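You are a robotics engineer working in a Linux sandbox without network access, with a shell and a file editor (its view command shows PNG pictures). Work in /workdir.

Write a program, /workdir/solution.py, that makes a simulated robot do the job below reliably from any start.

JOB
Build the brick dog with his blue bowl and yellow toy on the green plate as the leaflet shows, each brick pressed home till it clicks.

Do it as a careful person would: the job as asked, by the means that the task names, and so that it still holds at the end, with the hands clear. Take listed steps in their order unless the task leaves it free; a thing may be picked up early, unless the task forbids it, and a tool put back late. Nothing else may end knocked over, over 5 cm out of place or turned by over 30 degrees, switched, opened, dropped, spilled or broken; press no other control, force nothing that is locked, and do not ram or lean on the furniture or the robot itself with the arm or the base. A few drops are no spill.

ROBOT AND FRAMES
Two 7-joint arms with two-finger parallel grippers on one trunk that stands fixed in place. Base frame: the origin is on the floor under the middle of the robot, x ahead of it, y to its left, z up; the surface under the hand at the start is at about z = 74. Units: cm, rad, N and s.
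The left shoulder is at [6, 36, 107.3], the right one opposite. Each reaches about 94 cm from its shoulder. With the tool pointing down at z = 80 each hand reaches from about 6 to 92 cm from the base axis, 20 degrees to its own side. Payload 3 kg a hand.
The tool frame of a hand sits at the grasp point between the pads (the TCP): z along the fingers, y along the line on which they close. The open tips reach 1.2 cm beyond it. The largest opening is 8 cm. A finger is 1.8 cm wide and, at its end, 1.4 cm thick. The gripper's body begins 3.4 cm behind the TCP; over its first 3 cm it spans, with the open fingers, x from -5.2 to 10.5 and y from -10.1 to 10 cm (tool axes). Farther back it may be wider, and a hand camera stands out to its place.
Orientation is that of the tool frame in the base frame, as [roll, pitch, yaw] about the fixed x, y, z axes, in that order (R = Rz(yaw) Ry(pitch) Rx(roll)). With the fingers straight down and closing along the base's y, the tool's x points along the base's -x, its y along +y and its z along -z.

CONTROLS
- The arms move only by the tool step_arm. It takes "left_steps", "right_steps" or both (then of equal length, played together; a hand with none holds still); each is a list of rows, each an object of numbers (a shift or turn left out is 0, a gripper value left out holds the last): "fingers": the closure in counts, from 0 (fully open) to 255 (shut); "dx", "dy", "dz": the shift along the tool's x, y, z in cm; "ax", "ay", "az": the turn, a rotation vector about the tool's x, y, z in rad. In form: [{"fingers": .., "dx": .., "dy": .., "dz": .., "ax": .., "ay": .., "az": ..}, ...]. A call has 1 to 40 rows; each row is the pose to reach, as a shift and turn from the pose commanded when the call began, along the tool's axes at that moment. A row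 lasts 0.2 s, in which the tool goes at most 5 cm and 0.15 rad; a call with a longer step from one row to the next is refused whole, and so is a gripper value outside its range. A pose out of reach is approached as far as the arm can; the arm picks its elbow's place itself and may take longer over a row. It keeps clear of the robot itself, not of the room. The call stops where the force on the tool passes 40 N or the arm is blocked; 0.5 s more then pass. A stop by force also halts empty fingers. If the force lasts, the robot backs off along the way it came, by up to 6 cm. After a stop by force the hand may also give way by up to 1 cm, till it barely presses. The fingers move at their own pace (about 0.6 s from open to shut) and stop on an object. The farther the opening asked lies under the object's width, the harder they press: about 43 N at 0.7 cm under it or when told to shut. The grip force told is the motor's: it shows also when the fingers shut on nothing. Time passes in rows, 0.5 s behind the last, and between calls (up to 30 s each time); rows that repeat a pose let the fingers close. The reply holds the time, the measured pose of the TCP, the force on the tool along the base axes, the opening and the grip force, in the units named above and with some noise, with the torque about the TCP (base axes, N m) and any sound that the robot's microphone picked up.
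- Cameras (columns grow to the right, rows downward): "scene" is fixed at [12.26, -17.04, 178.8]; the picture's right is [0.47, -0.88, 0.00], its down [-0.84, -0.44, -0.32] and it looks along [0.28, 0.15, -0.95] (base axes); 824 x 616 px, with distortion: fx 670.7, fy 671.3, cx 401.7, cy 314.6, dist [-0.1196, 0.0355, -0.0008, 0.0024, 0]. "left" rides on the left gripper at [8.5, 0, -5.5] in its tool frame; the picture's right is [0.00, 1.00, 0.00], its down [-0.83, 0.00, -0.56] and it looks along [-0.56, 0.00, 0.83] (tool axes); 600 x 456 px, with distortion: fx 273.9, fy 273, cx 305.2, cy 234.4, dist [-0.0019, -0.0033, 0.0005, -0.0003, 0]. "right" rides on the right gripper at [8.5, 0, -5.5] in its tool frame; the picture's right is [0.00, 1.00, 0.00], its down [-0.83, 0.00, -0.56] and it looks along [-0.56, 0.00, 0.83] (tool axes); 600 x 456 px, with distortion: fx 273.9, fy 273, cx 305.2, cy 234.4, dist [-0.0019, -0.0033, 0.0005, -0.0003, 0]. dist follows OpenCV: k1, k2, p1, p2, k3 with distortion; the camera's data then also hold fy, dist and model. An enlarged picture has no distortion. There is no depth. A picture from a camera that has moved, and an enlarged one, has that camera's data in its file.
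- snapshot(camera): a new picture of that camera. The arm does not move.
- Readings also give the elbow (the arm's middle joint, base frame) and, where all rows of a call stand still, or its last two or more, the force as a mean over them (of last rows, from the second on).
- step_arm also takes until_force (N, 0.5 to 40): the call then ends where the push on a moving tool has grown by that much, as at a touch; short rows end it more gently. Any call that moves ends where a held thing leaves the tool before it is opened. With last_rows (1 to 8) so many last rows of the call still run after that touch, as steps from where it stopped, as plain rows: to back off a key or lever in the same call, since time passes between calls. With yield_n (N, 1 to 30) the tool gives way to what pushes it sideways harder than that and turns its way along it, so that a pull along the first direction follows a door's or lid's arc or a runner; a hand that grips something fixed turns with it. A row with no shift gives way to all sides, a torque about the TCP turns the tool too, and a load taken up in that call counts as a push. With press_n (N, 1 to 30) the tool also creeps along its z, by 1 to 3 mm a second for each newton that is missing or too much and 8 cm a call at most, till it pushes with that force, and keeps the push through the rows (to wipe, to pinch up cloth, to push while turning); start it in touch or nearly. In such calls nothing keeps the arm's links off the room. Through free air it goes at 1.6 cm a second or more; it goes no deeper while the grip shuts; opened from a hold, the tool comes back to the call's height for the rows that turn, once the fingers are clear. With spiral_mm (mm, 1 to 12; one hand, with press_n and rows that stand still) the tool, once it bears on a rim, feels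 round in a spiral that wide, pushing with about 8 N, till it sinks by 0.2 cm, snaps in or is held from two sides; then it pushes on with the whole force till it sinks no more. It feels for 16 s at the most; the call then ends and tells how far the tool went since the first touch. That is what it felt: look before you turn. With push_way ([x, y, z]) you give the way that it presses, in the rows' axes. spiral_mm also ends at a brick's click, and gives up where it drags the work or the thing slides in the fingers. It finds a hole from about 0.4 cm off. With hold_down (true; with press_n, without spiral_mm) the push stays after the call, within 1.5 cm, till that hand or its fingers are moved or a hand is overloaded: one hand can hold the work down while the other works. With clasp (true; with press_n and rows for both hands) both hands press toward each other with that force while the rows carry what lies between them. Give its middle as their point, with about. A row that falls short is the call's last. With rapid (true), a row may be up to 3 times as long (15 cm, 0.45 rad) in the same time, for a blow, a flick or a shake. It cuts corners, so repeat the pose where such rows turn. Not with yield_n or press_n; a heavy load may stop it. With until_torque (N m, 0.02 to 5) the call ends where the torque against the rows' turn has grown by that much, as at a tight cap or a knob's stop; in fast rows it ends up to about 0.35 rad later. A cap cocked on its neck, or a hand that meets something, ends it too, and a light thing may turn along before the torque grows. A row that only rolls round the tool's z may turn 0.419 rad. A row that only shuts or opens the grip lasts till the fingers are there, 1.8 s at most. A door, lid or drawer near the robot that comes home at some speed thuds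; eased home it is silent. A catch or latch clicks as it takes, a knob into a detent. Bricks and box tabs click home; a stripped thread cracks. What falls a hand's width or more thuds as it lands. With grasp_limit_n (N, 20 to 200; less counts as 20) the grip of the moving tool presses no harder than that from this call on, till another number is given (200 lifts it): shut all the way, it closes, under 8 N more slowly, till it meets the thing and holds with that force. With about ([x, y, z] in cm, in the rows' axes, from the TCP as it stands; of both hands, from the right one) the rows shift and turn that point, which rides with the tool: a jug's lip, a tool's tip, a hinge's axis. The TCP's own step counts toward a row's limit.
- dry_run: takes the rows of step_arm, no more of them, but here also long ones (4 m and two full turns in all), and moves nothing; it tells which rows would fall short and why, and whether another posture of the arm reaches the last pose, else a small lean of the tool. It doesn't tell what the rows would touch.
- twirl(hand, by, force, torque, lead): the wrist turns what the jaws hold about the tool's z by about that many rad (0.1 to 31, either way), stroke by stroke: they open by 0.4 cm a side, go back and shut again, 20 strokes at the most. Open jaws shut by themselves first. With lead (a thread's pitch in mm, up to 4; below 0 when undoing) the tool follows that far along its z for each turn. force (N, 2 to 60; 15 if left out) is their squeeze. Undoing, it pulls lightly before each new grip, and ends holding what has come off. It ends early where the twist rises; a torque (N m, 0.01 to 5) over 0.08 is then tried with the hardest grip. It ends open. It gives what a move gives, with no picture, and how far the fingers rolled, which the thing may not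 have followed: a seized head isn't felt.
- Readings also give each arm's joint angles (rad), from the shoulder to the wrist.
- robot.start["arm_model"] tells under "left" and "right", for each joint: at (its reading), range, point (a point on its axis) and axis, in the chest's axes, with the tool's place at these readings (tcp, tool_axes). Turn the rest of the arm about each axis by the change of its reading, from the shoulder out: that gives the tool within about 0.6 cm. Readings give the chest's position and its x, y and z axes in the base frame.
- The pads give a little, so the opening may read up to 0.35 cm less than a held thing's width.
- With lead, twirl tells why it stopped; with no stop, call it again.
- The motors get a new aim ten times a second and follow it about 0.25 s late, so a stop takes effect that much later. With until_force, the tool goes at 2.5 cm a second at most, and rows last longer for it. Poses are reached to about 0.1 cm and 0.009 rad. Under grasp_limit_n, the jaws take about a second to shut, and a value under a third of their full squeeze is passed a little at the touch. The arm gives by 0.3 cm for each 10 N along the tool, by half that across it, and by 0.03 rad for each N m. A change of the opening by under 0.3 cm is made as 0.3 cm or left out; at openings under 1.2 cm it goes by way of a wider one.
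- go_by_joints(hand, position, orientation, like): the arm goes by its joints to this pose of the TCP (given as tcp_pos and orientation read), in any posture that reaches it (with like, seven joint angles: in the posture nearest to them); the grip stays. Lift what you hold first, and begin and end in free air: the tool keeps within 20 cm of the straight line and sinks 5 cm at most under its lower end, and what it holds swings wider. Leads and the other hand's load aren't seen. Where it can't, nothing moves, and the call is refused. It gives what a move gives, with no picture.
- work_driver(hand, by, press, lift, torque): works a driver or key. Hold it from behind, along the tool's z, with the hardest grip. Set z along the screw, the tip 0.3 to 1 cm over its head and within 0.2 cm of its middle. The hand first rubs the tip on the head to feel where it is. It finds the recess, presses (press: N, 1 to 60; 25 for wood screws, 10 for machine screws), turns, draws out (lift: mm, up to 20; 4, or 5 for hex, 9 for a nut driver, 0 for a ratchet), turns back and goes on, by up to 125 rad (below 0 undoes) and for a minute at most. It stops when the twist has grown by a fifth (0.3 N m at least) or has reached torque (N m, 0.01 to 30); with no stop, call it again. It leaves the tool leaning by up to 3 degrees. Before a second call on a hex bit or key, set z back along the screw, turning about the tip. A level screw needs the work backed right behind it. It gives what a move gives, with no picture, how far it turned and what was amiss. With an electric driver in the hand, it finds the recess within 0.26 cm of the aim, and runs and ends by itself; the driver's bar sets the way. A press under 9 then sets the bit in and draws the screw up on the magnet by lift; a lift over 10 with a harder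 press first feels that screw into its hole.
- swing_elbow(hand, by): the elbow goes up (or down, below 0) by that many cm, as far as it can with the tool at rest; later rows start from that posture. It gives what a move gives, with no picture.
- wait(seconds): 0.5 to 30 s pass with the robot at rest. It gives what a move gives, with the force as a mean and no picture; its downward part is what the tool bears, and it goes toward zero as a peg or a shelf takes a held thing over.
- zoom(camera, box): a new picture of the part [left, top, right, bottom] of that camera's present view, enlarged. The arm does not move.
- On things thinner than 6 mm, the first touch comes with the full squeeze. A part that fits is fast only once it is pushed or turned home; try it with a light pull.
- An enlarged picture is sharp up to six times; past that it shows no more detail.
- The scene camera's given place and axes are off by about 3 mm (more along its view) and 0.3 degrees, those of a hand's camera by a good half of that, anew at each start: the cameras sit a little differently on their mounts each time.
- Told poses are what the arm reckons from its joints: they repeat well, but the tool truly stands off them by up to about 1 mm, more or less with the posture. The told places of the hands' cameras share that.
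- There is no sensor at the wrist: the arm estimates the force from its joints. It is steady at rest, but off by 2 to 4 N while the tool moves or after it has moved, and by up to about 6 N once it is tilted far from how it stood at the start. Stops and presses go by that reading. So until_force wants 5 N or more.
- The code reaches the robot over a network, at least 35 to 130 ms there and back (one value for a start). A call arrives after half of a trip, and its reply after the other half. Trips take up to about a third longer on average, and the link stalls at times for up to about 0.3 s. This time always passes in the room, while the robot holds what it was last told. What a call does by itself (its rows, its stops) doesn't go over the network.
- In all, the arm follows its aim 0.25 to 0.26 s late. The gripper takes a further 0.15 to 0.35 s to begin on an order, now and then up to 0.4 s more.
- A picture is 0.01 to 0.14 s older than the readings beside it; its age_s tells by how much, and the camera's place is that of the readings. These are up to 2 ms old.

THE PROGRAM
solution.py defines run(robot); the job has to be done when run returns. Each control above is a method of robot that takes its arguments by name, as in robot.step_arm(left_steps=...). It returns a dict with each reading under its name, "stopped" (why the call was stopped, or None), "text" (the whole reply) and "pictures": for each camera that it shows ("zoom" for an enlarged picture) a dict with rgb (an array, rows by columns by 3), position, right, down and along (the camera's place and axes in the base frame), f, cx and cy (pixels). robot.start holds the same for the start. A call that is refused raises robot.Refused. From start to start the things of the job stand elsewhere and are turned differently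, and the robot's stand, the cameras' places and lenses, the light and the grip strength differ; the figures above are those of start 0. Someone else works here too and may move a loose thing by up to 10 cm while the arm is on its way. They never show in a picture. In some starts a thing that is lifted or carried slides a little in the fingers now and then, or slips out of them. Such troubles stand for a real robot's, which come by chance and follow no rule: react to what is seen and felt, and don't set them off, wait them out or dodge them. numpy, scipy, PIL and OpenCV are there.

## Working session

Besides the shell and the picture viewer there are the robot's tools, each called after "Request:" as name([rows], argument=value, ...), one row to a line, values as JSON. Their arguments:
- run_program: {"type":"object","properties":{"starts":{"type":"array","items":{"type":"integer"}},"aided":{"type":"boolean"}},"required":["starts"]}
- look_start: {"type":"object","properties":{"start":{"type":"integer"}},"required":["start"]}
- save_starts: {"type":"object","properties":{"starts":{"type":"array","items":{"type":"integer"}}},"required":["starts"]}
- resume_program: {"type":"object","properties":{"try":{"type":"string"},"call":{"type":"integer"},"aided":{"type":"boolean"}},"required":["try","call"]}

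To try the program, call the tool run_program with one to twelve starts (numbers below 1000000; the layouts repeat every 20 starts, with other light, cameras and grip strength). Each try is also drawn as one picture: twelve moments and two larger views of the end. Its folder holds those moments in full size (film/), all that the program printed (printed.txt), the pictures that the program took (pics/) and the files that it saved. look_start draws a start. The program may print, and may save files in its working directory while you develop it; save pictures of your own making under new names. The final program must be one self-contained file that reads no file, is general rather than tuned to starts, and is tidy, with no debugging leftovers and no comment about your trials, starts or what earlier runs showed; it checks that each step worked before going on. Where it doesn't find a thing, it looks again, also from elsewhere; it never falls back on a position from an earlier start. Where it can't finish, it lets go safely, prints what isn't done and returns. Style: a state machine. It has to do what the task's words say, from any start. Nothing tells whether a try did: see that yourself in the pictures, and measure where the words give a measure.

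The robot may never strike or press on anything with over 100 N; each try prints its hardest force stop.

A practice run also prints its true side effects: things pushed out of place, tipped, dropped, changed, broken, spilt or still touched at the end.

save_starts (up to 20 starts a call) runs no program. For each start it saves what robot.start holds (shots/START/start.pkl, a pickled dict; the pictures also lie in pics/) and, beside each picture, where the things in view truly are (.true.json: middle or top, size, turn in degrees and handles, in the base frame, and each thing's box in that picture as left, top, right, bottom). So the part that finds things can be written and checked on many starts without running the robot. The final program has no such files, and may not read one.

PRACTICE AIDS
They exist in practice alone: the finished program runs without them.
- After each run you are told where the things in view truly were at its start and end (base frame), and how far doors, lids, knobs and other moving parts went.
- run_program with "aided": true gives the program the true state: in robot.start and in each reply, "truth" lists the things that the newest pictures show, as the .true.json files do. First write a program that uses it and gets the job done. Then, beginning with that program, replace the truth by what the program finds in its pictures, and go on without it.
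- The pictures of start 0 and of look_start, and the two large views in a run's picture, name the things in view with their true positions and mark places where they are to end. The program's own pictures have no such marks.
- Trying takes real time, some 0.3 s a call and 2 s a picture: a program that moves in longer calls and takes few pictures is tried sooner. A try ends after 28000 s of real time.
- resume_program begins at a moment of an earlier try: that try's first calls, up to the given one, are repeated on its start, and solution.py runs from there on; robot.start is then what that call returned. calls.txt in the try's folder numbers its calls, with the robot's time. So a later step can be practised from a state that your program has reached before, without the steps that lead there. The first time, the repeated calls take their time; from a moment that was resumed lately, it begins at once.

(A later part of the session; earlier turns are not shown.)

```bash
cd /workdir && wc -l runs/009_start0/printed.txt; grep -n "" runs/009_start0/printed.txt | cut -c1-190 | tail -42; grep -h -A3 "PRESS" runs/010_start12/log.txt | grep "rows" | grep until | cut -c1-130 | head -20
```

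```text
69 runs/009_start0/printed.txt
28:slow   [-0.7  0.1  0.5 -0.   2.1  5.6]
29:wait   [-0.8  0.  -0.2 -0.   2.1  5.6]
30:wait   [-0.9  0.  -0.3 -0.   2.1  5.6]
31:slower [-0.7 -0.1 -0.1 -0.   2.1  5.6]
32:slower [-0.6  0.1  0.5 -0.   2.1  5.6]
33:corr   [-0.5 -0.3 -0.1 -0.   2.1  5.6]
34:slower [-0.4 -0.4  0.7 -0.   2.1  5.6]
35:dither [-0.7 -0.1  0.2 -0.   2.1  5.6]
36:up     [-0.8 -0.4 -0.2  0.9  2.4  3.6]
37:fast   [-0.5  0.   0.1 -1.2  1.7  5.6]
38:slow   [-0.4  0.1  0.  -0.2  2.   3.6]
39:wait   [-0.4  0.1  0.2 -0.   2.1  5.6]
40:wait   [-0.4  0.1  0.2 -0.   2.1  5.6]
41:slower [-0.1  0.   0.6 -0.   2.1  5.6]
42:slower [-0.2  0.  -0.4 -0.   2.1  5.6]
43:corr   [-0.7 -0.4  0.8 -0.   2.1  5.6]
44:slower [-0.8 -0.5  0.4 -0.   2.1  5.6]
45:dither [-0.5 -0.2  0.2 -0.   2.1  5.6]
46:up     [-0.8 -0.5 -0.3  0.9  2.4  3.6]
47:--- 48 -3
48:far    [-0.2 -0.5 -0.1 -3.7  1.7  9.6]
49:wait   [-0.2 -0.6 -0.2 -2.1  2.9  4.6]
50:fast   [-0.8 -0.4  0.  -2.1  2.9  4.6]
51:slow   [-0.6 -0.3  0.3 -2.1  2.9  4.6]
52:wait   [-0.6 -0.4  0.4 -2.1  2.9  4.6]
53:wait   [-0.6 -0.4  0.4 -2.1  2.9  4.6]
54:slower [-0.4 -0.2  0.1 -2.1  2.9  4.6]
55:slower [-0.1 -0.4  0.  -2.1  2.9  4.6]
56:corr   [-0.8 -0.9 -0.2 -2.1  2.9  4.6]
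57:slower [-1.  -1.  -0.4 -2.1  2.9  4.6]
58:dither [-0.5 -0.4 -0.1 -2.1  2.9  4.6]
59:up     [-0.9 -1.  -0.3 -2.1  2.9  4.6]
60:fast   [-0.7 -0.5  0.4 -2.1  2.9  4.6]
61:slow   [-0.6 -0.3 -0.2 -2.1  2.9  4.6]
62:wait   [-0.5 -0.5  0.  -2.1  2.9  4.6]
63:wait   [-0.6 -0.5  0.  -2.1  2.9  4.6]
64:slower [-0.2 -0.2 -0.1 -2.1  2.9  4.6]
65:slower [-0.3 -0.3  0.1 -2.1  2.9  4.6]
66:corr   [-0.9 -1.2 -0.1 -2.1  2.9  4.6]
67:slower [-0.2 -0.7  0.6 -2.1  2.9  4.6]
68:dither [-0.2 -0.5 -0.3 -2.1  2.9  4.6]
69:up     [-0.2 -0.2  0.2 -2.1  2.9  4.6]
  43.6     r 10 rows -> [ 69.33 -25.54  75.93] h-10 err mm[-1.2  0.2 -5.2] mrad[-1 -4  5] F [-2.6, -0.3, 11.7] o 3.1 click   until
  66.7     r 10 rows -> [ 60.02 -23.83  76.  ] h-11 err mm[-0.9  0.5 -5. ] mrad[1 0 1] F [-3.2, 1.5, 12.4] o 3.1 click   until
  91.3     r 10 rows -> [ 56.04 -19.81  76.02] h80 err mm[-0.8 -0.8 -4.8] mrad[ 1 -3 -3] F [0.3, -0.4, 12.4] o 3.1 click   until
 115.0     r 10 rows -> [ 55.12 -26.09  75.98] h170 err mm[ 0.6 -0.6 -8.5] mrad[ 5  5 -2] F [-5.8, -0.2, 21.8] o 3.1    until
 122.7     r 10 rows -> [ 55.21 -26.06  75.95] h170 err mm[ 0.5 -0.4 -4.6] mrad[1 1 1] F [-4.3, 3.2, 12.8] o 3.1 click   until
 148.8     r 9 rows -> [ 55.27 -26.12  77.4 ] h170 err mm[ 0.4 -0.6 -4.2] mrad[0 3 1] F [-5.1, 0.0, 12.4] o 3.07 click   until
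 174.2     r 11 rows -> [ 65.22 -24.66  77.09] h-10 err mm[ -1.2   0.5 -10.5] mrad[-5 -4 -2] F [-7.6, -1.8, 21.1] o 3.07    until
 175.4     r 3 rows -> [ 65.22 -24.66  76.88] h-10 err mm[-1.4  0.6 -9.8] mrad[-5 -4 -2] F [-7.3, -0.2, 20.6] o 3.07 click   until
 199.9     r 11 rows -> [ 68.67 -25.22  78.3 ] h-11 err mm[ -1.1   0.2 -10.4] mrad[-3 -4  2] F [-4.9, 1.3, 20.1] o 3.1    until
 201.1     r 3 rows -> [ 68.67 -25.22  78.09] h-11 err mm[-1.1  0.3 -9.7] mrad[-3 -4  2] F [-3.2, 0.2, 18.2] o 3.1 click   until
 223.1     r 10 rows -> [ 64.08 -24.4   78.54] h-10 err mm[-0.6  0.2 -4.9] mrad[-3 -3  2] F [-4.9, 3.3, 11.8] o 3.1 click   until
 244.8     r 10 rows -> [ 61.02 -23.83  78.52] h-10 err mm[-0.5  0.5 -5.1] mrad[-4 -1 -2] F [-4.6, 2.9, 13.6] o 3.1 click   until
 268.9     r 10 rows -> [ 67.29 -24.88  80.02] h-10 err mm[-0.6 -0.  -4.6] mrad[-1 -7  0] F [-3.2, -0.9, 8.7] o 3.07 click   until
 292.4     r 10 rows -> [ 61.15 -23.81  79.93] h-10 err mm[-1.   0.4 -8.9] mrad[-1 -3 -4] F [-6.6, -0.2, 20.5] o 3.07    until
 300.0     r 10 rows -> [ 61.15 -23.8   79.91] h-10 err mm[-0.6  0.2 -5.1] mrad[-3 -5 -3] F [-2.9, -0.2, 10.6] o 3.07 click   unti
 321.7     r 9 rows -> [ 71.54 -25.65  80.58] h-10 err mm[-1.   0.4 -3.4] mrad[-1 -5 -4] F [-4.0, 1.7, 7.0] o 3.1 click   until
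 346.8     r 10 rows -> [ 60.59 -23.71  81.06] h-10 err mm[-1.   0.2 -9.4] mrad[-2 -2  2] F [-6.0, 0.6, 21.2] o 3.1    until
 354.4     r 10 rows -> [ 60.64 -23.7   81.07] h-10 err mm[-0.6  0.1 -5.1] mrad[-2 -5  0] F [-5.0, 1.8, 11.4] o 3.1 click   until
 403.1     r 9 rows -> [ 71.84 -25.62  82.  ] h-10 err mm[-1.1  0.1 -4.2] mrad[ 2 -1 -2] F [-1.9, 0.0, 9.1] o 3.1 click   until
 431.5     r 9 rows -> [ 59.24 -23.52  82.69] h170 err mm[ 0.4 -0.2 -7.2] mrad[2 4 2] F [-5.0, -0.2, 17.0] o 3.1    until
```

```bash
cd /workdir && wc -l src/*.py && cat build.sh
```

```text
  137 src/a_base.py
  117 src/b_shape.py
  176 src/c_view.py
  271 src/d_find.py
  107 src/e_model.py
  112 src/f_room.py
  187 src/g_arm.py
  110 src/h_plan.py
  473 src/i_job.py
   58 src/z_dev.py
 1748 total
#!/bin/bash
# build.sh [final]
cd /workdir
if [ "$1" = final ]; then cat src/[a-y]_*.py > solution.py; else cat src/[a-z]_*.py > solution.py; fi
python -m py_compile solution.py && wc -l solution.py
```

```bash
cd /workdir && cat src/i_job.py
```

```text
# ---------------------------------------------------------------- the job

class State(Enum):
    SURVEY = auto()
    CHOOSE = auto()
    SEARCH = auto()
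    APPROACH = auto()
    GRASP = auto()
    CARRY = auto()
    SET_DOWN = auto()
    ALIGN = auto()
    PRESS = auto()
    RESEAT = auto()
    VERIFY = auto()
    FINISH = auto()
    GIVE_UP = auto()
    DONE = auto()


class SceneChanged(Exception):
    """The plate or the leaflet is not where it was."""


class LoadLost(Exception):
    """The part is no longer in the fingers."""


# Where the left hand surveys the table from, as x, y, z and heading; the right hand stands opposite.
OUTER_VIEWS = ((36, 54, 108, 0.0), (42, 50, 110, -0.5), (34, 58, 106, 0.3))
INNER_VIEWS = ((36, 18, 108, 0.0), (41, 22, 112, 0.3), (33, 24, 106, -0.35))
PATIENCE = 70
HARDEST = 35.0
# How far, along the camera's way, the tries to press a part home stand off the measured seat.
DITHER = (0.0, 0.0, 0.09, -0.09)


class Job:
    def __init__(self, robot):
        self.robot = robot
        self.arms = [Arm(robot, side) for side in SHOULDERS]
        self.room = Room()
        self.arm = self.thing = self.grasp_plan = self.quarter = None
        self.refused = []
        self.tries = Counter()
        self.trouble = ""

    def run(self):
        state = State.SURVEY
        while state is not State.DONE:
            self.tries["states"] += 1
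            if self.tries["states"] == PATIENCE:
                state = self.fail("too many tries")
            state = self.attend(state)

    def attend(self, state):
        try:
            return getattr(self, state.name.lower())()
        except SceneChanged:
            return State.SURVEY
        except LoadLost:
            print("The part has left the fingers.")
            self.arm.load = None
            return State.SEARCH
        except self.robot.Refused as refusal:
            return State.DONE if state is State.GIVE_UP else self.fail(f"a call was refused: {refusal}")

    def fail(self, trouble):
        self.trouble = trouble
        return State.GIVE_UP

    @property
    def step(self):
        return STEPS[self.room.built]

    # ---- looking

    def tints(self, arm, points=None):
        view = arm.block_hand(arm.view(points))
        self.room.block_surroundings(view)
        return Tints(view, arm.table_tint)

    def look(self, arm):
        """Brings the map up to date with all that the hand's camera shows."""
        tints = self.tints(arm)
        agreement, area = colour_agreement(tints, self.room.model, self.room.built)
        if area > 40 and agreement < 0.7:
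            self.follow_model(arm, tints)
        for patch, scale in self.room.unexplained(tints):
            lump = lump_of(tints.view, patch)
            if patch.sum() > 150 * scale ** 2 or self.room.inset(lump.centre) < 2.5:
                continue
            if tints.view.shows_whole(patch):
                self.examine(arm, lump)
            else:
                self.room.add(lump)
        return tints

    def examine(self, arm, thing):
        """What an enlarged picture shows in the thing's place."""
        around = np.concatenate([thing.outline + shift for shift in 1.5 * circle(4)])
        tints = self.tints(arm, around)
        return self.room.read(tints, tints.view.silhouette(thing.outline) > 0)

    def follow_model(self, arm, tints):
        """Finds the model anew in the hand's present view, enlarged if it is far off."""
        room = self.room
        outline = model_shape(room.built).outline
        fit = find_model(tints, room.built, room.model)
        if fit is not None and tints.view.scale_at(fit.pose[:3, 3]) < 11:
            tints = self.tints(arm, apply(fit.pose, outline * 1.15))
            fit = find_model(tints, room.built)
        if fit is None:
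            raise SceneChanged
        if distance(fit.pose, room.model) > 1 and tints.view.shows(tints.view.project(apply(fit.pose, outline))).mean() < 0.55:
            raise SceneChanged
        room.model = fit.pose

    def measure_load(self, view=None):
        """Finds out how the part sits in the fingers. Tells whether the picture shows that plainly."""
        arm = self.arm
        view = view or arm.view(apply(arm.tool, np.r_[arm.load.outline, arm.load.outline + [0, 0, 0.8]]))
        self.check_grip()
        fit = fit_load(view, arm.load)
        if fit.support > 0.5:
            arm.load = arm.load._replace(pose=inverse(view.tool) @ fit.pose)
        if fit.support > 0.75 and arm.load.ready:
            arm.learn_camera(view, fit.pose, shifted(fit.pose, -arm.load.pose[1, 3] * view.tool[:3, 1]))
        return fit.support > 0.5

    def sight(self):
        """Measures the part and the model in the same pictures. Tells whether both are where they were thought."""
        arm, room = self.arm, self.room
        part = apply(arm.tool, arm.load.outline)
        close = arm.view(np.concatenate([part + shift for shift in 1.5 * circle(4)]))
        if not self.measure_load(close) or not arm.load.ready:
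            return False
        fit = fit_model([arm.block_hand(view) for view in (close, arm.view())], room.built, room.model, 0.2)
        if fit.support < 0.3 or distance(fit.pose, room.model) > 0.45:
            return False
        room.model = fit.pose
        return True

    def check_grip(self):
        if self.arm.opening < 0.5:
            raise LoadLost

    # ---- moving

    def lookout(self, arm, views, round_=0):
        x, y, z, heading = views[round_ % len(views)]
        side = np.sign(arm.shoulder[1])
        return hand_pose((x, side * y, z), side * heading)

    def travel(self, arm, goal, opening=None):
        arrived = arm.travel(goal, self.room, opening)
        if arm.load:
            self.check_grip()
        return arrived

    def take_over(self, arm):
        """Gives the table to one arm; the other waits at its side."""
        for other in self.arms:
            if other is not arm and distance(other.aim, self.lookout(other, OUTER_VIEWS)) > 1:
                self.travel(other, self.lookout(other, OUTER_VIEWS))
        self.arm = arm

    def let_go(self, spare):
        arm = self.arm
        arm.set_fingers(min(8.0, arm.opening + 0.13 + spare))
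        arm.load = None

    # ---- states

    def survey(self):
        """Finds the table, the leaflet, the plate and the loose parts from four places."""
        room, round_ = self.room, self.tries["survey"]
        self.tries["survey"] += 1
        if round_ > 4:
            return self.fail("the green plate is not to be found")
        all_tints = []
        for views in (OUTER_VIEWS, INNER_VIEWS):
            for arm in sorted(self.arms, key=lambda arm: arm is not self.arm):
                self.travel(arm, self.lookout(arm, views, round_))
            for arm in self.arms:
                all_tints.append(Tints(arm.block_hand(arm.view())))
                arm.table_tint = all_tints[-1].table_tint
        plan = Plan(all_tints)
        room.table, leaflet = plan.table(), plan.leaflet()
        room.leaflet = room.leaflet if leaflet is None else leaflet
        for tints in all_tints:
            room.block_surroundings(tints.view)
        tints = max((Tints(tints.view) for tints in all_tints), key=lambda tints: tints.of("green").sum())
        fit = find_model(tints, room.built)
        if fit is None or room.leaflet is None and round_ < 2:
            return State.SURVEY
        room.model = fit.pose
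        nearest = min(self.arms, key=lambda arm: distance(arm.aim, room.model))
        self.follow_model(nearest, self.tints(nearest))
        for arm in self.arms:
            self.look(arm)
        for arm in self.arms:
            self.travel(arm, self.lookout(arm, OUTER_VIEWS))
            self.look(arm)
        return State.CARRY if self.arm and self.arm.load else State.CHOOSE

    def choose(self):
        """Picks the part for the next step, or one that the growing dog would soon shut in."""
        room = self.room
        if room.built == len(STEPS):
            return State.FINISH
        options = [(self.best_grasp(thing), thing) for thing in self.in_the_way()]
        options = [option for option in options if option[0]]
        if not options:
            options = [(self.best_grasp(thing), thing) for thing in room.things if thing.kind == self.step.kind]
            options = [option for option in options if option[0]]
        if not options:
            return State.SEARCH
        self.grasp_plan, self.thing = min(options, key=lambda option: option[0].cost + 0.02 * distance(
            option[1].pose, room.model))
        return State.APPROACH

    def in_the_way(self):
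        """The parts that are easy to take now but will not be once the next part is on the model."""
        room = self.room
        for thing in room.things:
            later = [count for count in range(room.built + 1, len(STEPS)) if STEPS[count].kind == thing.kind]
            if thing.upright and later and thing.kind != self.step.kind and distance(thing.pose, room.model) < 22:
                now, soon, then = (min((grasp.cost for grasp in grasps(room, self.arms, thing, count, True)), default=99)
                                   for count in (room.built, room.built + 1, later[-1]))
                if then > 5 and soon > max(now + 1, 2.5):
                    yield thing

    def best_grasp(self, thing, arms=None):
        room = self.room
        if not thing.upright:
            return None
        for plain in (True, False):
            found = []
            for grasp in grasps(room, arms or self.arms, thing, room.built, plain):
                if not any(grasp.arm is arm and np.abs(offset(tool, grasp.tool) * np.repeat((0.1, 1), 3)).max() < 0.12
                           for arm, tool in self.refused):
                    relay = grasp.load.ready and thing.kind == self.step.kind and not self.can_seat(grasp.arm, grasp.load)
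                    turn = abs(grasp.arm.wrist_turn(grasp.tool) - grasp.arm.wrist_turn(grasp.arm.aim))
                    found.append(grasp._replace(cost=grasp.cost + DETOUR * relay + 0.15 * turn + 0.3 * (grasp.arm is not self.arm)))
                if len(found) > 7:
                    break
            best = min(found, key=lambda grasp: grasp.cost, default=None)
            if best and (best.cost < 5 or not plain):
                return best
        return None

    def can_seat(self, arm, load):
        ways = seatings(self.room, arm, load)
        return bool(ways) and (ways[0][0] < 3.5 or arm is self.builder())

    def builder(self):
        """The arm that gets at the plate best."""
        return min(self.arms, key=lambda arm: abs(np.linalg.norm(self.room.model[:2, 3] - arm.shoulder) - 48))

    def search(self):
        """Looks for the part that is needed: closely at all that is in doubt, and then over the whole table."""
        room = self.room
        self.tries["search"] += 1
        if self.arm:
            self.travel(self.arm, raised(self.arm.aim, max(0, TABLE + 18 - self.arm.aim[2, 3])))
            self.look(self.arm)
        if any(thing.kind == self.step.kind and self.best_grasp(thing) for thing in room.things):
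            return State.CHOOSE
        needed = Counter(step.kind for step in STEPS[room.built:])
        seen = Counter(thing.kind for thing in room.things)
        doubtful = [thing for thing in room.things
                    if not thing.inspected and (not thing.upright or seen[thing.kind] > needed[thing.kind])]
        if not doubtful:
            if self.tries["survey"] > 3:
                return self.fail(f"no {name_of(self.step.kind)} is to be had")
            room.things = []
            return State.SURVEY
        thing = doubtful[0]
        thing.inspected = True
        views = [(arm.strain(tool) + 0.1 * abs(arm.wrist_turn(tool)), index, arm, tool) for index, (arm, tool) in enumerate(
            (arm, hand_pose((*(thing.centre[:2] - 3 * np.array([np.cos(heading), np.sin(heading)])), TABLE + 12), heading))
            for arm in self.arms for heading in np.arange(8) * np.pi / 4)]
        cost, _, arm, tool = min(views)
        if cost < np.inf:
            self.take_over(arm)
            lack = -Relief(room, tool[:3, 3], room.built).gaps(apply(tool, arm.points()), 1.6).min()
            self.travel(arm, raised(tool, max(0, lack + 1)))
            self.look(arm)
            self.examine(arm, thing)
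        return State.SEARCH

    def approach(self):
        """Brings the hand over the part and looks at it closely."""
        plan, thing = self.grasp_plan, self.thing
        self.take_over(plan.arm)
        if not self.travel(plan.arm, raised(plan.tool, HOVER), plan.opening):
            self.refused.append((plan.arm, plan.tool))
            return State.CHOOSE
        self.look(plan.arm)
        found = [other for other in self.examine(plan.arm, thing) if other.kind == thing.kind]
        if not found:
            if thing in self.room.things:
                self.room.things.remove(thing)
            self.refused.append((plan.arm, plan.tool))
            return State.CHOOSE
        self.thing = min(found, key=lambda other: distance(other.pose, thing.pose))
        self.thing.inspected = True
        self.grasp_plan = self.best_grasp(self.thing)
        if self.grasp_plan is None:
            return State.CHOOSE
        change = offset(plan.tool, self.grasp_plan.tool)
        if self.grasp_plan.arm is not plan.arm or np.linalg.norm(change[:3]) > 1.5 or np.linalg.norm(change[3:]) > 0.35:
            return State.APPROACH
        return State.GRASP

    def grasp(self):
        """Goes down on the part, takes it and makes sure that it came along."""
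        arm, plan = self.arm, self.grasp_plan
        if not arm.reaches([raised(plan.tool, 3), plan.tool]):
            self.refused.append((arm, plan.tool))
            return State.CHOOSE
        over = raised(plan.tool, 3)
        arm.play(line(arm.aim, raised(plan.tool, HOVER - 1)) + line(raised(plan.tool, HOVER - 1), over, 1.5), plan.opening)
        arm.feel(plan.tool)
        if distance(arm.tool, plan.tool) > 0.3:
            arm.go(raised(arm.aim, HOVER))
            self.tries["blocked"] += 1
            if self.tries["blocked"] > 1:
                self.refused.append((arm, plan.tool))
            return State.APPROACH
        arm.set_fingers(0.0)
        squared = plan.load._replace(pose=squared_up(plan.load.pose))
        if not squared.width - 0.45 < arm.opening < plan.load.width + 0.1:
            arm.set_fingers(max(plan.opening, min(8, arm.opening + 1)))
            arm.go(raised(plan.tool, HOVER))
            return State.APPROACH
        self.room.things.remove(self.thing)
        arm.load = squared if arm.opening < squared.width else plan.load
        arm.go(raised(plan.tool, 4.0), 1.4)
        return State.CARRY if self.measure_load() else State.SET_DOWN

    def carry(self):
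        """Takes the part over its seat, or to a free spot where it cannot go straight onto the model."""
        arm, room = self.arm, self.room
        self.take_over(arm)
        if arm.load.kind != self.step.kind or not arm.load.ready or not self.can_seat(arm, arm.load):
            return State.SET_DOWN
        self.quarter = seatings(room, arm, arm.load)[0][1]
        if not self.travel(arm, raised(self.seated(), 6.0)):
            return State.CARRY
        tints = self.tints(arm)
        before = room.model
        self.follow_model(arm, tints)
        if distance(before, room.model) > 1.5 or abs(wrap(yaw_of(before) - yaw_of(room.model))) > 0.2:
            self.look(arm)
            return State.CARRY
        seen = inverse(tints.view.pose) @ room.model
        arm.learn_camera(tints.view, room.model, levelled(room.model))
        room.model = tints.view.pose @ seen
        return State.ALIGN

    def seated(self):
        """The tool's pose with the part on its seat."""
        return seat_pose(self.room.model, self.step, self.quarter) @ inverse(self.arm.load.pose)

    def set_down(self):
        arm, room = self.arm, self.room
        tool = free_spot(room, arm, self.builder(), arm.load)
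        if tool is None:
            return self.fail("no free spot on the table")
        if not self.travel(arm, raised(tool, 5.0)):
            return State.SET_DOWN
        self.look(arm)
        self.measure_load()
        spot = free_spot(room, arm, self.builder(), arm.load)
        if spot is None or distance(spot, tool) > 1.5 or np.linalg.norm(offset(spot, tool)[3:]) > 0.3:
            return State.SET_DOWN
        arm.go(raised(spot, 2.8))
        arm.feel(raised(spot, 0.05))
        self.check_grip()
        room.add(part_at(arm.load.kind, levelled(arm.tool @ arm.load.pose)))
        self.let_go(1.6)
        arm.go(raised(arm.aim, HOVER), 2.4)
        return State.CHOOSE

    def align(self):
        """Holds the part just over the studs and measures it against the model."""
        arm, room = self.arm, self.room
        self.tries["align"] += 1
        if not self.measure_load() or not arm.load.ready or self.tries["align"] % 5 == 0:
            return State.SET_DOWN
        goal = shifted(self.seated(), 0.3 * room.model[:3, :3] @ sidestep(room.built) + [0, 0, 1.1])
        if arm.aim[2, 3] > goal[2, 3] + 2.5:
            arm.go(raised(goal, 2.0), 1.2)
        if not arm.feel(goal) or not self.sight():
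            self.check_grip()
            arm.go(raised(arm.aim, 4.0))
            return State.CARRY
        if arm.aim[2, 3] < self.seated()[2, 3] + 0.7:
            arm.go(raised(arm.aim, 1.0))
            return State.ALIGN
        return State.PRESS

    def press(self):
        """Presses the part straight down till it clicks, no harder than its studs call for."""
        arm = self.arm
        seated = moved(self.seated(), (DITHER[self.tries["press"] % len(DITHER)], 0, 0, 0, 0, 0))
        self.tries["press"] += 1
        arm.go(raised(seated, 0.7), 0.2)
        force, height = 4.5 + 3.3 * studs_under(self.room.built), STUD_HEIGHT + 0.07
        for _ in range(8):
            self.check_grip()
            goal = raised(seated, height - force / STIFFNESS)
            arm.play(line(arm.aim, goal, 0.2) + [goal], pushing=True)
            before, height = height, arm.tool[2, 3] - seated[2, 3]
            if arm.clicked or before - height < 0.05 and (height > 0.25 or force == HARDEST):
                break
            if before - height < 0.05:
                force = min(HARDEST, 1.3 * force)
        clicked = arm.clicked
        arm.play([raised(seated, height - 0.03)] * 2, pushing=True)
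        if not clicked and not arm.clicked:
            return State.RESEAT
        self.let_go(RELEASE)
        arm.go(raised(arm.aim, HOVER), 2.4)
        return State.VERIFY

    def reseat(self):
        """The part stands on the studs. That tells its height, and with it the picture tells its place exactly."""
        arm = self.arm
        if not self.sight() or self.tries["press"] % len(DITHER) == 0:
            arm.go(raised(arm.aim, 4.0), 1.0)
            return State.SET_DOWN if self.tries["press"] % len(DITHER) == 0 else State.CARRY
        lack = arm.tool[2, 3] - self.seated()[2, 3] - STUD_HEIGHT
        if abs(lack) < 0.2:
            ray = arm.load.pose[:3, 3] - arm.mount[:3, 3]
            arm.load = arm.load._replace(pose=shifted(arm.load.pose, ray * lack / ray[2]))
        arm.go(raised(arm.aim, 0.5), 0.25)
        return State.PRESS

    def verify(self):
        """Makes sure that the part has stayed on its seat."""
        arm, room = self.arm, self.room
        room.built += 1
        tints = self.tints(arm)
        self.follow_model(arm, tints)
        print(f"{room.built} of {len(STEPS)}: the {name_of(STEPS[room.built - 1].kind)} is home.")
        self.tries.clear()
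        self.refused.clear()
        return State.CHOOSE

    def finish(self):
        self.take_over(None)
        print("The dog, his bowl and his toy are built.")
        return State.DONE

    def give_up(self):
        print(f"Not done, since {self.trouble}. Still to go on: "
              + ", ".join(name_of(step.kind) for step in STEPS[self.room.built:]) + ".")
        arm = self.arm
        for _ in range(3):
            if arm and arm.load:
                self.attend(State.SET_DOWN)
        if arm and arm.load:
            arm.feel(raised(arm.aim, TABLE - arm.aim[2, 3]))
            self.let_go(RELEASE)
            arm.go(raised(arm.aim, HOVER))
        self.take_over(None)
        return State.DONE


def run(robot):
    Job(robot).run()
```

```bash
cd /workdir && cat src/a_base.py src/g_arm.py
```

```text
"""Builds the brick dog, his bowl and his toy on the green plate.

Lengths are in cm, angles in rad, forces in N. Poses are 4x4 matrices.
"""
from collections import Counter, namedtuple
from enum import Enum, auto
from functools import lru_cache
from itertools import product

import cv2
import numpy as np
from scipy.ndimage import distance_transform_edt
from scipy.spatial.transform import Rotation

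# ---------------------------------------------------------------- the kit and the leaflet

TABLE = 74.0
PITCH = 1.6
BRICK, PLATE = 1.92, 0.64
PLAY = 0.04
STUD_HEIGHT, STUD_RADIUS, HOLE_RADIUS = 0.425, 0.47, 0.289

# A kind of part: its studs along the dog, its studs across him and its height.
Kind = namedtuple("Kind", "colour along across height")
# A part in the model: its first column and row on the plate, and the height of its underside.
Step = namedtuple("Step", "kind column row level")

BASE = Step(Kind("green", 12, 6, PLATE), 0, 0, 0.0)
STEPS = (
    Step(Kind("white", 2, 2, BRICK), 1, 2, PLATE),
    Step(Kind("white", 2, 2, BRICK), 7, 2, PLATE),
    Step(Kind("yellow", 2, 2, BRICK), 10, 0, PLATE),
    Step(Kind("blue", 2, 2, BRICK), 10, 4, PLATE),
    Step(Kind("orange", 2, 2, PLATE), 10, 4, PLATE + BRICK),
    Step(Kind("brown", 8, 2, PLATE), 1, 2, PLATE + BRICK),
    Step(Kind("brown", 4, 2, BRICK), 1, 2, 2 * PLATE + BRICK),
    Step(Kind("white", 2, 2, BRICK), 5, 2, 2 * PLATE + BRICK),
    Step(Kind("brown", 2, 2, BRICK), 7, 2, 2 * PLATE + BRICK),
    Step(Kind("black", 2, 2, PLATE), 3, 2, 2 * PLATE + 2 * BRICK),
    Step(Kind("red", 2, 2, PLATE), 7, 2, 2 * PLATE + 2 * BRICK),
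    Step(Kind("brown", 1, 2, BRICK), 1, 2, 2 * PLATE + 2 * BRICK),
    Step(Kind("beige", 3, 2, BRICK), 7, 2, 3 * PLATE + 2 * BRICK),
    Step(Kind("white", 1, 2, PLATE), 1, 2, 2 * PLATE + 3 * BRICK),
    Step(Kind("black", 1, 2, PLATE), 9, 2, 3 * PLATE + 3 * BRICK),
    Step(Kind("brown", 2, 2, BRICK), 7, 2, 3 * PLATE + 3 * BRICK),
    Step(Kind("black", 1, 2, BRICK), 7, 2, 3 * PLATE + 4 * BRICK),
)
KINDS = tuple(dict.fromkeys(step.kind for step in STEPS))


def name_of(kind):
    small, large = sorted((kind.along, kind.across))
    return f"{kind.colour} {small}x{large} {'brick' if kind.height == BRICK else 'plate'}"


def size_of(kind):
    return np.array([kind.along * PITCH - PLAY, kind.across * PITCH - PLAY, kind.height])


def seat_of(step):
    """The middle of the part's underside, from the middle of the green plate's underside."""
    return np.array([(step.column + (step.kind.along - BASE.kind.along) / 2) * PITCH,
                     (step.row + (step.kind.across - BASE.kind.across) / 2) * PITCH, step.level])


# ---------------------------------------------------------------- poses

def pose_of(position=(0, 0, 0), turn=(0, 0, 0)):
    pose = np.eye(4)
    pose[:3, :3] = Rotation.from_rotvec(turn).as_matrix()
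    pose[:3, 3] = position
    return pose


def flat_pose(x, y, z, yaw):
    return pose_of((x, y, z), (0, 0, yaw))


def inverse(pose):
    result = np.eye(4)
    result[:3, :3] = pose[:3, :3].T
    result[:3, 3] = -pose[:3, :3].T @ pose[:3, 3]
    return result


def apply(pose, points):
    return np.asarray(points) @ pose[:3, :3].T + pose[:3, 3]


def offset(origin, pose):
    """The shift and the turn that lead from one pose to another, in the axes of the first."""
    relative = inverse(origin) @ pose
    return np.r_[relative[:3, 3], Rotation.from_matrix(relative[:3, :3]).as_rotvec()]


def moved(pose, change):
    return pose @ pose_of(change[:3], change[3:])


def shifted(pose, shift):
    return pose_of(shift) @ pose


def raised(pose, height):
    return shifted(pose, (0, 0, height))


def distance(pose, other):
    return float(np.linalg.norm(pose[:3, 3] - other[:3, 3]))


def yaw_of(pose):
    return float(np.arctan2(pose[1, 0], pose[0, 0]))


def levelled(pose):
    return flat_pose(*pose[:2, 3], TABLE, yaw_of(pose))


def hand_pose(position, heading, lean=0.0):
    """The tool pointing down, its camera looking along the heading; a lean above 0 lifts the camera."""
    return pose_of(position, (0, 0, heading)) @ pose_of(turn=(0, np.pi + lean, 0))


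def heading_of(tool):
    return float(np.arctan2(-tool[0, 1], tool[1, 1]))


def wrap(angle, period=2 * np.pi):
    return (angle + period / 2) % period - period / 2


def corners_of(low, high):
    return np.array([[x, y, z] for x in (low[0], high[0]) for y in (low[1], high[1])
                     for z in (low[2], high[2])], float)


# ---------------------------------------------------------------- the arms

SHOULDERS = {"left": np.array([6.0, 36.0]), "right": np.array([6.0, -36.0])}
WRIST_MIDDLE = {"left": -0.8, "right": 0.8}
WRIST_RANGE, WRIST_HEIGHT = 2.7, 20.7
ROW_SHIFT, ROW_TURN = 3.8, 0.135
STIFFNESS = 30.0
TOUCH = 9.0


def line(start, goal, step=ROW_SHIFT):
    """The poses of a straight move, one for each row."""
    change = offset(start, goal)
    count = int(np.ceil(max(np.linalg.norm(change[:3]) / step, np.linalg.norm(change[3:]) / ROW_TURN, 1e-6)))
    return [moved(start, change * (index + 1) / count) for index in range(count)]


class Arm:
    """One arm with its gripper and its camera."""

    def __init__(self, robot, side):
        self.robot, self.side, self.shoulder = robot, side, SHOULDERS[side]
        self.reply = robot.start
        # The pose last commanded, which rows count from, and the variance of what is known of its position.
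        self.aim, self.doubt = self.tool, 0.05 ** 2
        self.load = None
        self.table_tint = None
        picture = robot.start["pictures"][side]
        self.mount = inverse(self.tool) @ camera_pose(picture)
        self.lens = View(picture, self.mount)

    @property
    def tool(self):
        turn = Rotation.from_euler("xyz", self.reply[f"{self.side}_orientation"]).as_rotvec()
        return pose_of(self.reply[f"{self.side}_tcp_pos"], turn)

    @property
    def opening(self):
        return self.reply[f"{self.side}_opening"]

    @property
    def clicked(self):
        return "click" in str(self.reply.get("heard", ""))

    def points(self):
        """Points all over the hand and what it holds, in the tool's frame."""
        points = hand_points(self.opening)
        if self.load:
            size = size_of(self.load.kind)
            points = np.r_[points, apply(self.load.pose, box_points(-size * [0.5, 0.5, 0], size * [0.5, 0.5, 1]))]
        return points

    # ---- reach

    def bearing(self, place):
        return np.arctan2(place[..., 1] - self.shoulder[1], place[..., 0] - self.shoulder[0])

    def wrist_turn(self, tool):
        """How far the last joint stands from the middle of its range."""
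        return wrap(heading_of(tool) - self.bearing(tool[:3, 3] - WRIST_HEIGHT * tool[:3, 2]) - WRIST_MIDDLE[self.side])

    def strain(self, tool):
        """A cost for how near the pose lies to the arm's limits; infinite beyond them."""
        radius = np.linalg.norm((tool[:3, 3] - WRIST_HEIGHT * tool[:3, 2])[:2] - self.shoulder)
        turn = abs(self.wrist_turn(tool))
        if not 25.5 < radius < 79 or turn > WRIST_RANGE:
            return np.inf
        cramped = max(0, 36 - radius) * max(0, abs(wrap(self.wrist_turn(tool) + WRIST_MIDDLE[self.side])) - 2.0)
        return max(0, 29 - radius) + 0.5 * max(0, radius - 68) + 3 * max(0, turn - 2.3) + 0.4 * cramped

    def reaches(self, poses):
        return "fall short" not in self.robot.dry_run(**{f"{self.side}_steps": self._rows(poses)})["text"]

    # ---- moves

    def _rows(self, poses, opening=None):
        rows = [dict(zip(("dx", "dy", "dz", "ax", "ay", "az"), map(float, offset(self.aim, pose)))) for pose in poses]
        if opening is not None:
            for row in rows:
                row["fingers"] = round(255 * (1 - opening / 8))
        return rows

    def play(self, poses, opening=None, pushing=False, **options):
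        """Goes through the poses, one to a row. Tells whether it got to the last."""
        for first in range(0, len(poses), 20):
            part = poses[first:first + 20]
            self.reply = self.robot.step_arm(**{f"{self.side}_steps": self._rows(part, opening)}, **options)
            self.doubt += (0.003 * distance(self.aim, part[-1])) ** 2 + 0.008 ** 2
            self.aim = part[-1]
            error = offset(self.aim, self.tool)
            astray = not pushing and (np.linalg.norm(error[:3]) > 0.8 or np.linalg.norm(error[3:]) > 0.05)
            if self.reply["stopped"] or astray:
                self.aim, self.doubt = self.tool, 0.05 ** 2
                return False
            if not pushing:
                gain = self.doubt / (self.doubt + 0.03 ** 2)
                self.aim = moved(self.aim, error * np.repeat((gain, 0.2), 3))
                self.doubt *= 1 - gain
        return True

    def go(self, goal, step=ROW_SHIFT, opening=None):
        return self.play(line(self.aim, goal, step) + [goal], opening)

    def feel(self, goal, step=0.45):
        """Goes straight to the goal, slowly, and stops at a touch."""
        return self.play(line(self.aim, goal, step), until_force=TOUCH)

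    def set_fingers(self, opening, pushing=False):
        self.play([self.aim], opening, pushing)

    def travel(self, goal, room, opening=None):
        """Goes to the goal over whatever is in the way."""
        routes = [self._route(goal, room, bow) for bow in ((0, 9, 18) if room.leaflet is not None else (0,))]
        return self.play(min(routes, key=len), opening)

    def _route(self, goal, room, bow):
        """The rows of a way that bows away from the leaflet by so much and rises as far as it has to."""
        start = self.aim
        shares = np.linspace(0, 1, 48)
        places = start[:2, 3] + np.outer(shares, goal[:2, 3] - start[:2, 3])
        if bow:
            places -= bow * np.outer(np.minimum(1, 4 * np.minimum(shares, 1 - shares)), room.leaflet[:2, 0])
            shares = np.clip(2 * shares - 0.5, 0, 1)
        radii = np.linalg.norm(places - self.shoulder, axis=1, keepdims=True)
        places = self.shoulder + (places - self.shoulder) * np.maximum(1, min(31, radii[0, 0], radii[-1, 0]) / radii)
        bearings = self.bearing(places)
        turn = wrap(heading_of(goal) - bearings[-1] - WRIST_MIDDLE[self.side])
        turn -= wrap(heading_of(start) - bearings[0] - WRIST_MIDDLE[self.side])
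        headings = heading_of(start) + bearings - bearings[0] + shares * turn
        first, last = (pose_of(turn=(0, 0, -heading_of(pose))) @ shifted(pose, -pose[:3, 3]) for pose in (start, goal))
        poses = [flat_pose(*place, 0, heading) @ moved(first, share * offset(first, last))
                 for place, heading, share in zip(places, headings, shares)]
        relief, points = Relief(room, places, room.built if room.model is not None else None), self.points()
        needed = np.array([1.2 - relief.gaps(apply(pose, points), 1.6).min() for pose in poses])
        needed = np.maximum(needed, min(start[2, 3], goal[2, 3]))
        needed[0], needed[-1] = max(needed[0], start[2, 3]), max(needed[-1], goal[2, 3])
        lengths = np.array([max(distance(a, b) / ROW_SHIFT, np.linalg.norm(offset(a, b)[3:]) / ROW_TURN)
                            for a, b in zip(poses, poses[1:])])
        marks = np.r_[0, np.cumsum(lengths)]
        heights = (needed - 0.6 * ROW_SHIFT * np.abs(marks[:, None] - marks)).max(1)
        poses = [raised(pose, height) for pose, height in zip(poses, heights)]
        rows = line(start, poses[0]) + [poses[0]] if heights[0] > start[2, 3] + 0.5 else []
        for mark in np.linspace(0, marks[-1], int(np.ceil(marks[-1] + 1e-6)) + 1)[1:]:
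            index = min(np.searchsorted(marks, mark, "right") - 1, len(lengths) - 1)
            share = (mark - marks[index]) / max(lengths[index], 1e-9)
            pose = moved(poses[index], share * offset(poses[index], poses[index + 1]))
            rows += line(rows[-1] if rows else start, pose, 4.8)
        return rows + ([poses[-1]] + line(poses[-1], goal) if heights[-1] > goal[2, 3] + 0.01 else []) + [goal]

    # ---- pictures

    def view(self, points=None):
        """A new picture, enlarged round the points if any are given."""
        if points is None:
            picture = self.robot.snapshot(camera=self.side)["pictures"][self.side]
        else:
            picture = self.robot.zoom(camera=self.side, box=self._box_round(points))["pictures"]["zoom"]
        view = View(picture, self.tool @ self.mount)
        view.tool = self.tool
        return view

    def _box_round(self, points):
        self.lens.pose = self.tool @ self.mount
        size = self.lens.size
        pixels = np.clip(self.lens.project(points), 0, size)
        low, high = pixels.min(0), pixels.max(0)
        half = size / 2 * np.clip(((high - low + 30) / size).max(), 0.2, 1)
        middle = np.clip((low + high) / 2, half, size - half)
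        return [int(round(value)) for value in (*(middle - half), *(middle + half))]

    def block_hand(self, view):
        """Masks out the hand and what it holds."""
        for box in finger_boxes(self.opening):
            view.block(apply(view.tool, box))
        if self.load:
            view.block(apply(view.tool, self.load.outline), int(0.15 * view.scale_at(view.tool[:3, 3])) + 1)
        return view

    def learn_camera(self, view, seen, true):
        """Where a thing is seen off its true pose, the camera sits off its told place: this takes out half of that."""
        before = self.mount
        self.mount = moved(before, 0.5 * offset(view.pose, true @ inverse(seen) @ view.pose))
        view.pose = view.tool @ self.mount
        if self.load:
            self.load = self.load._replace(pose=self.mount @ inverse(before) @ self.load.pose)
```

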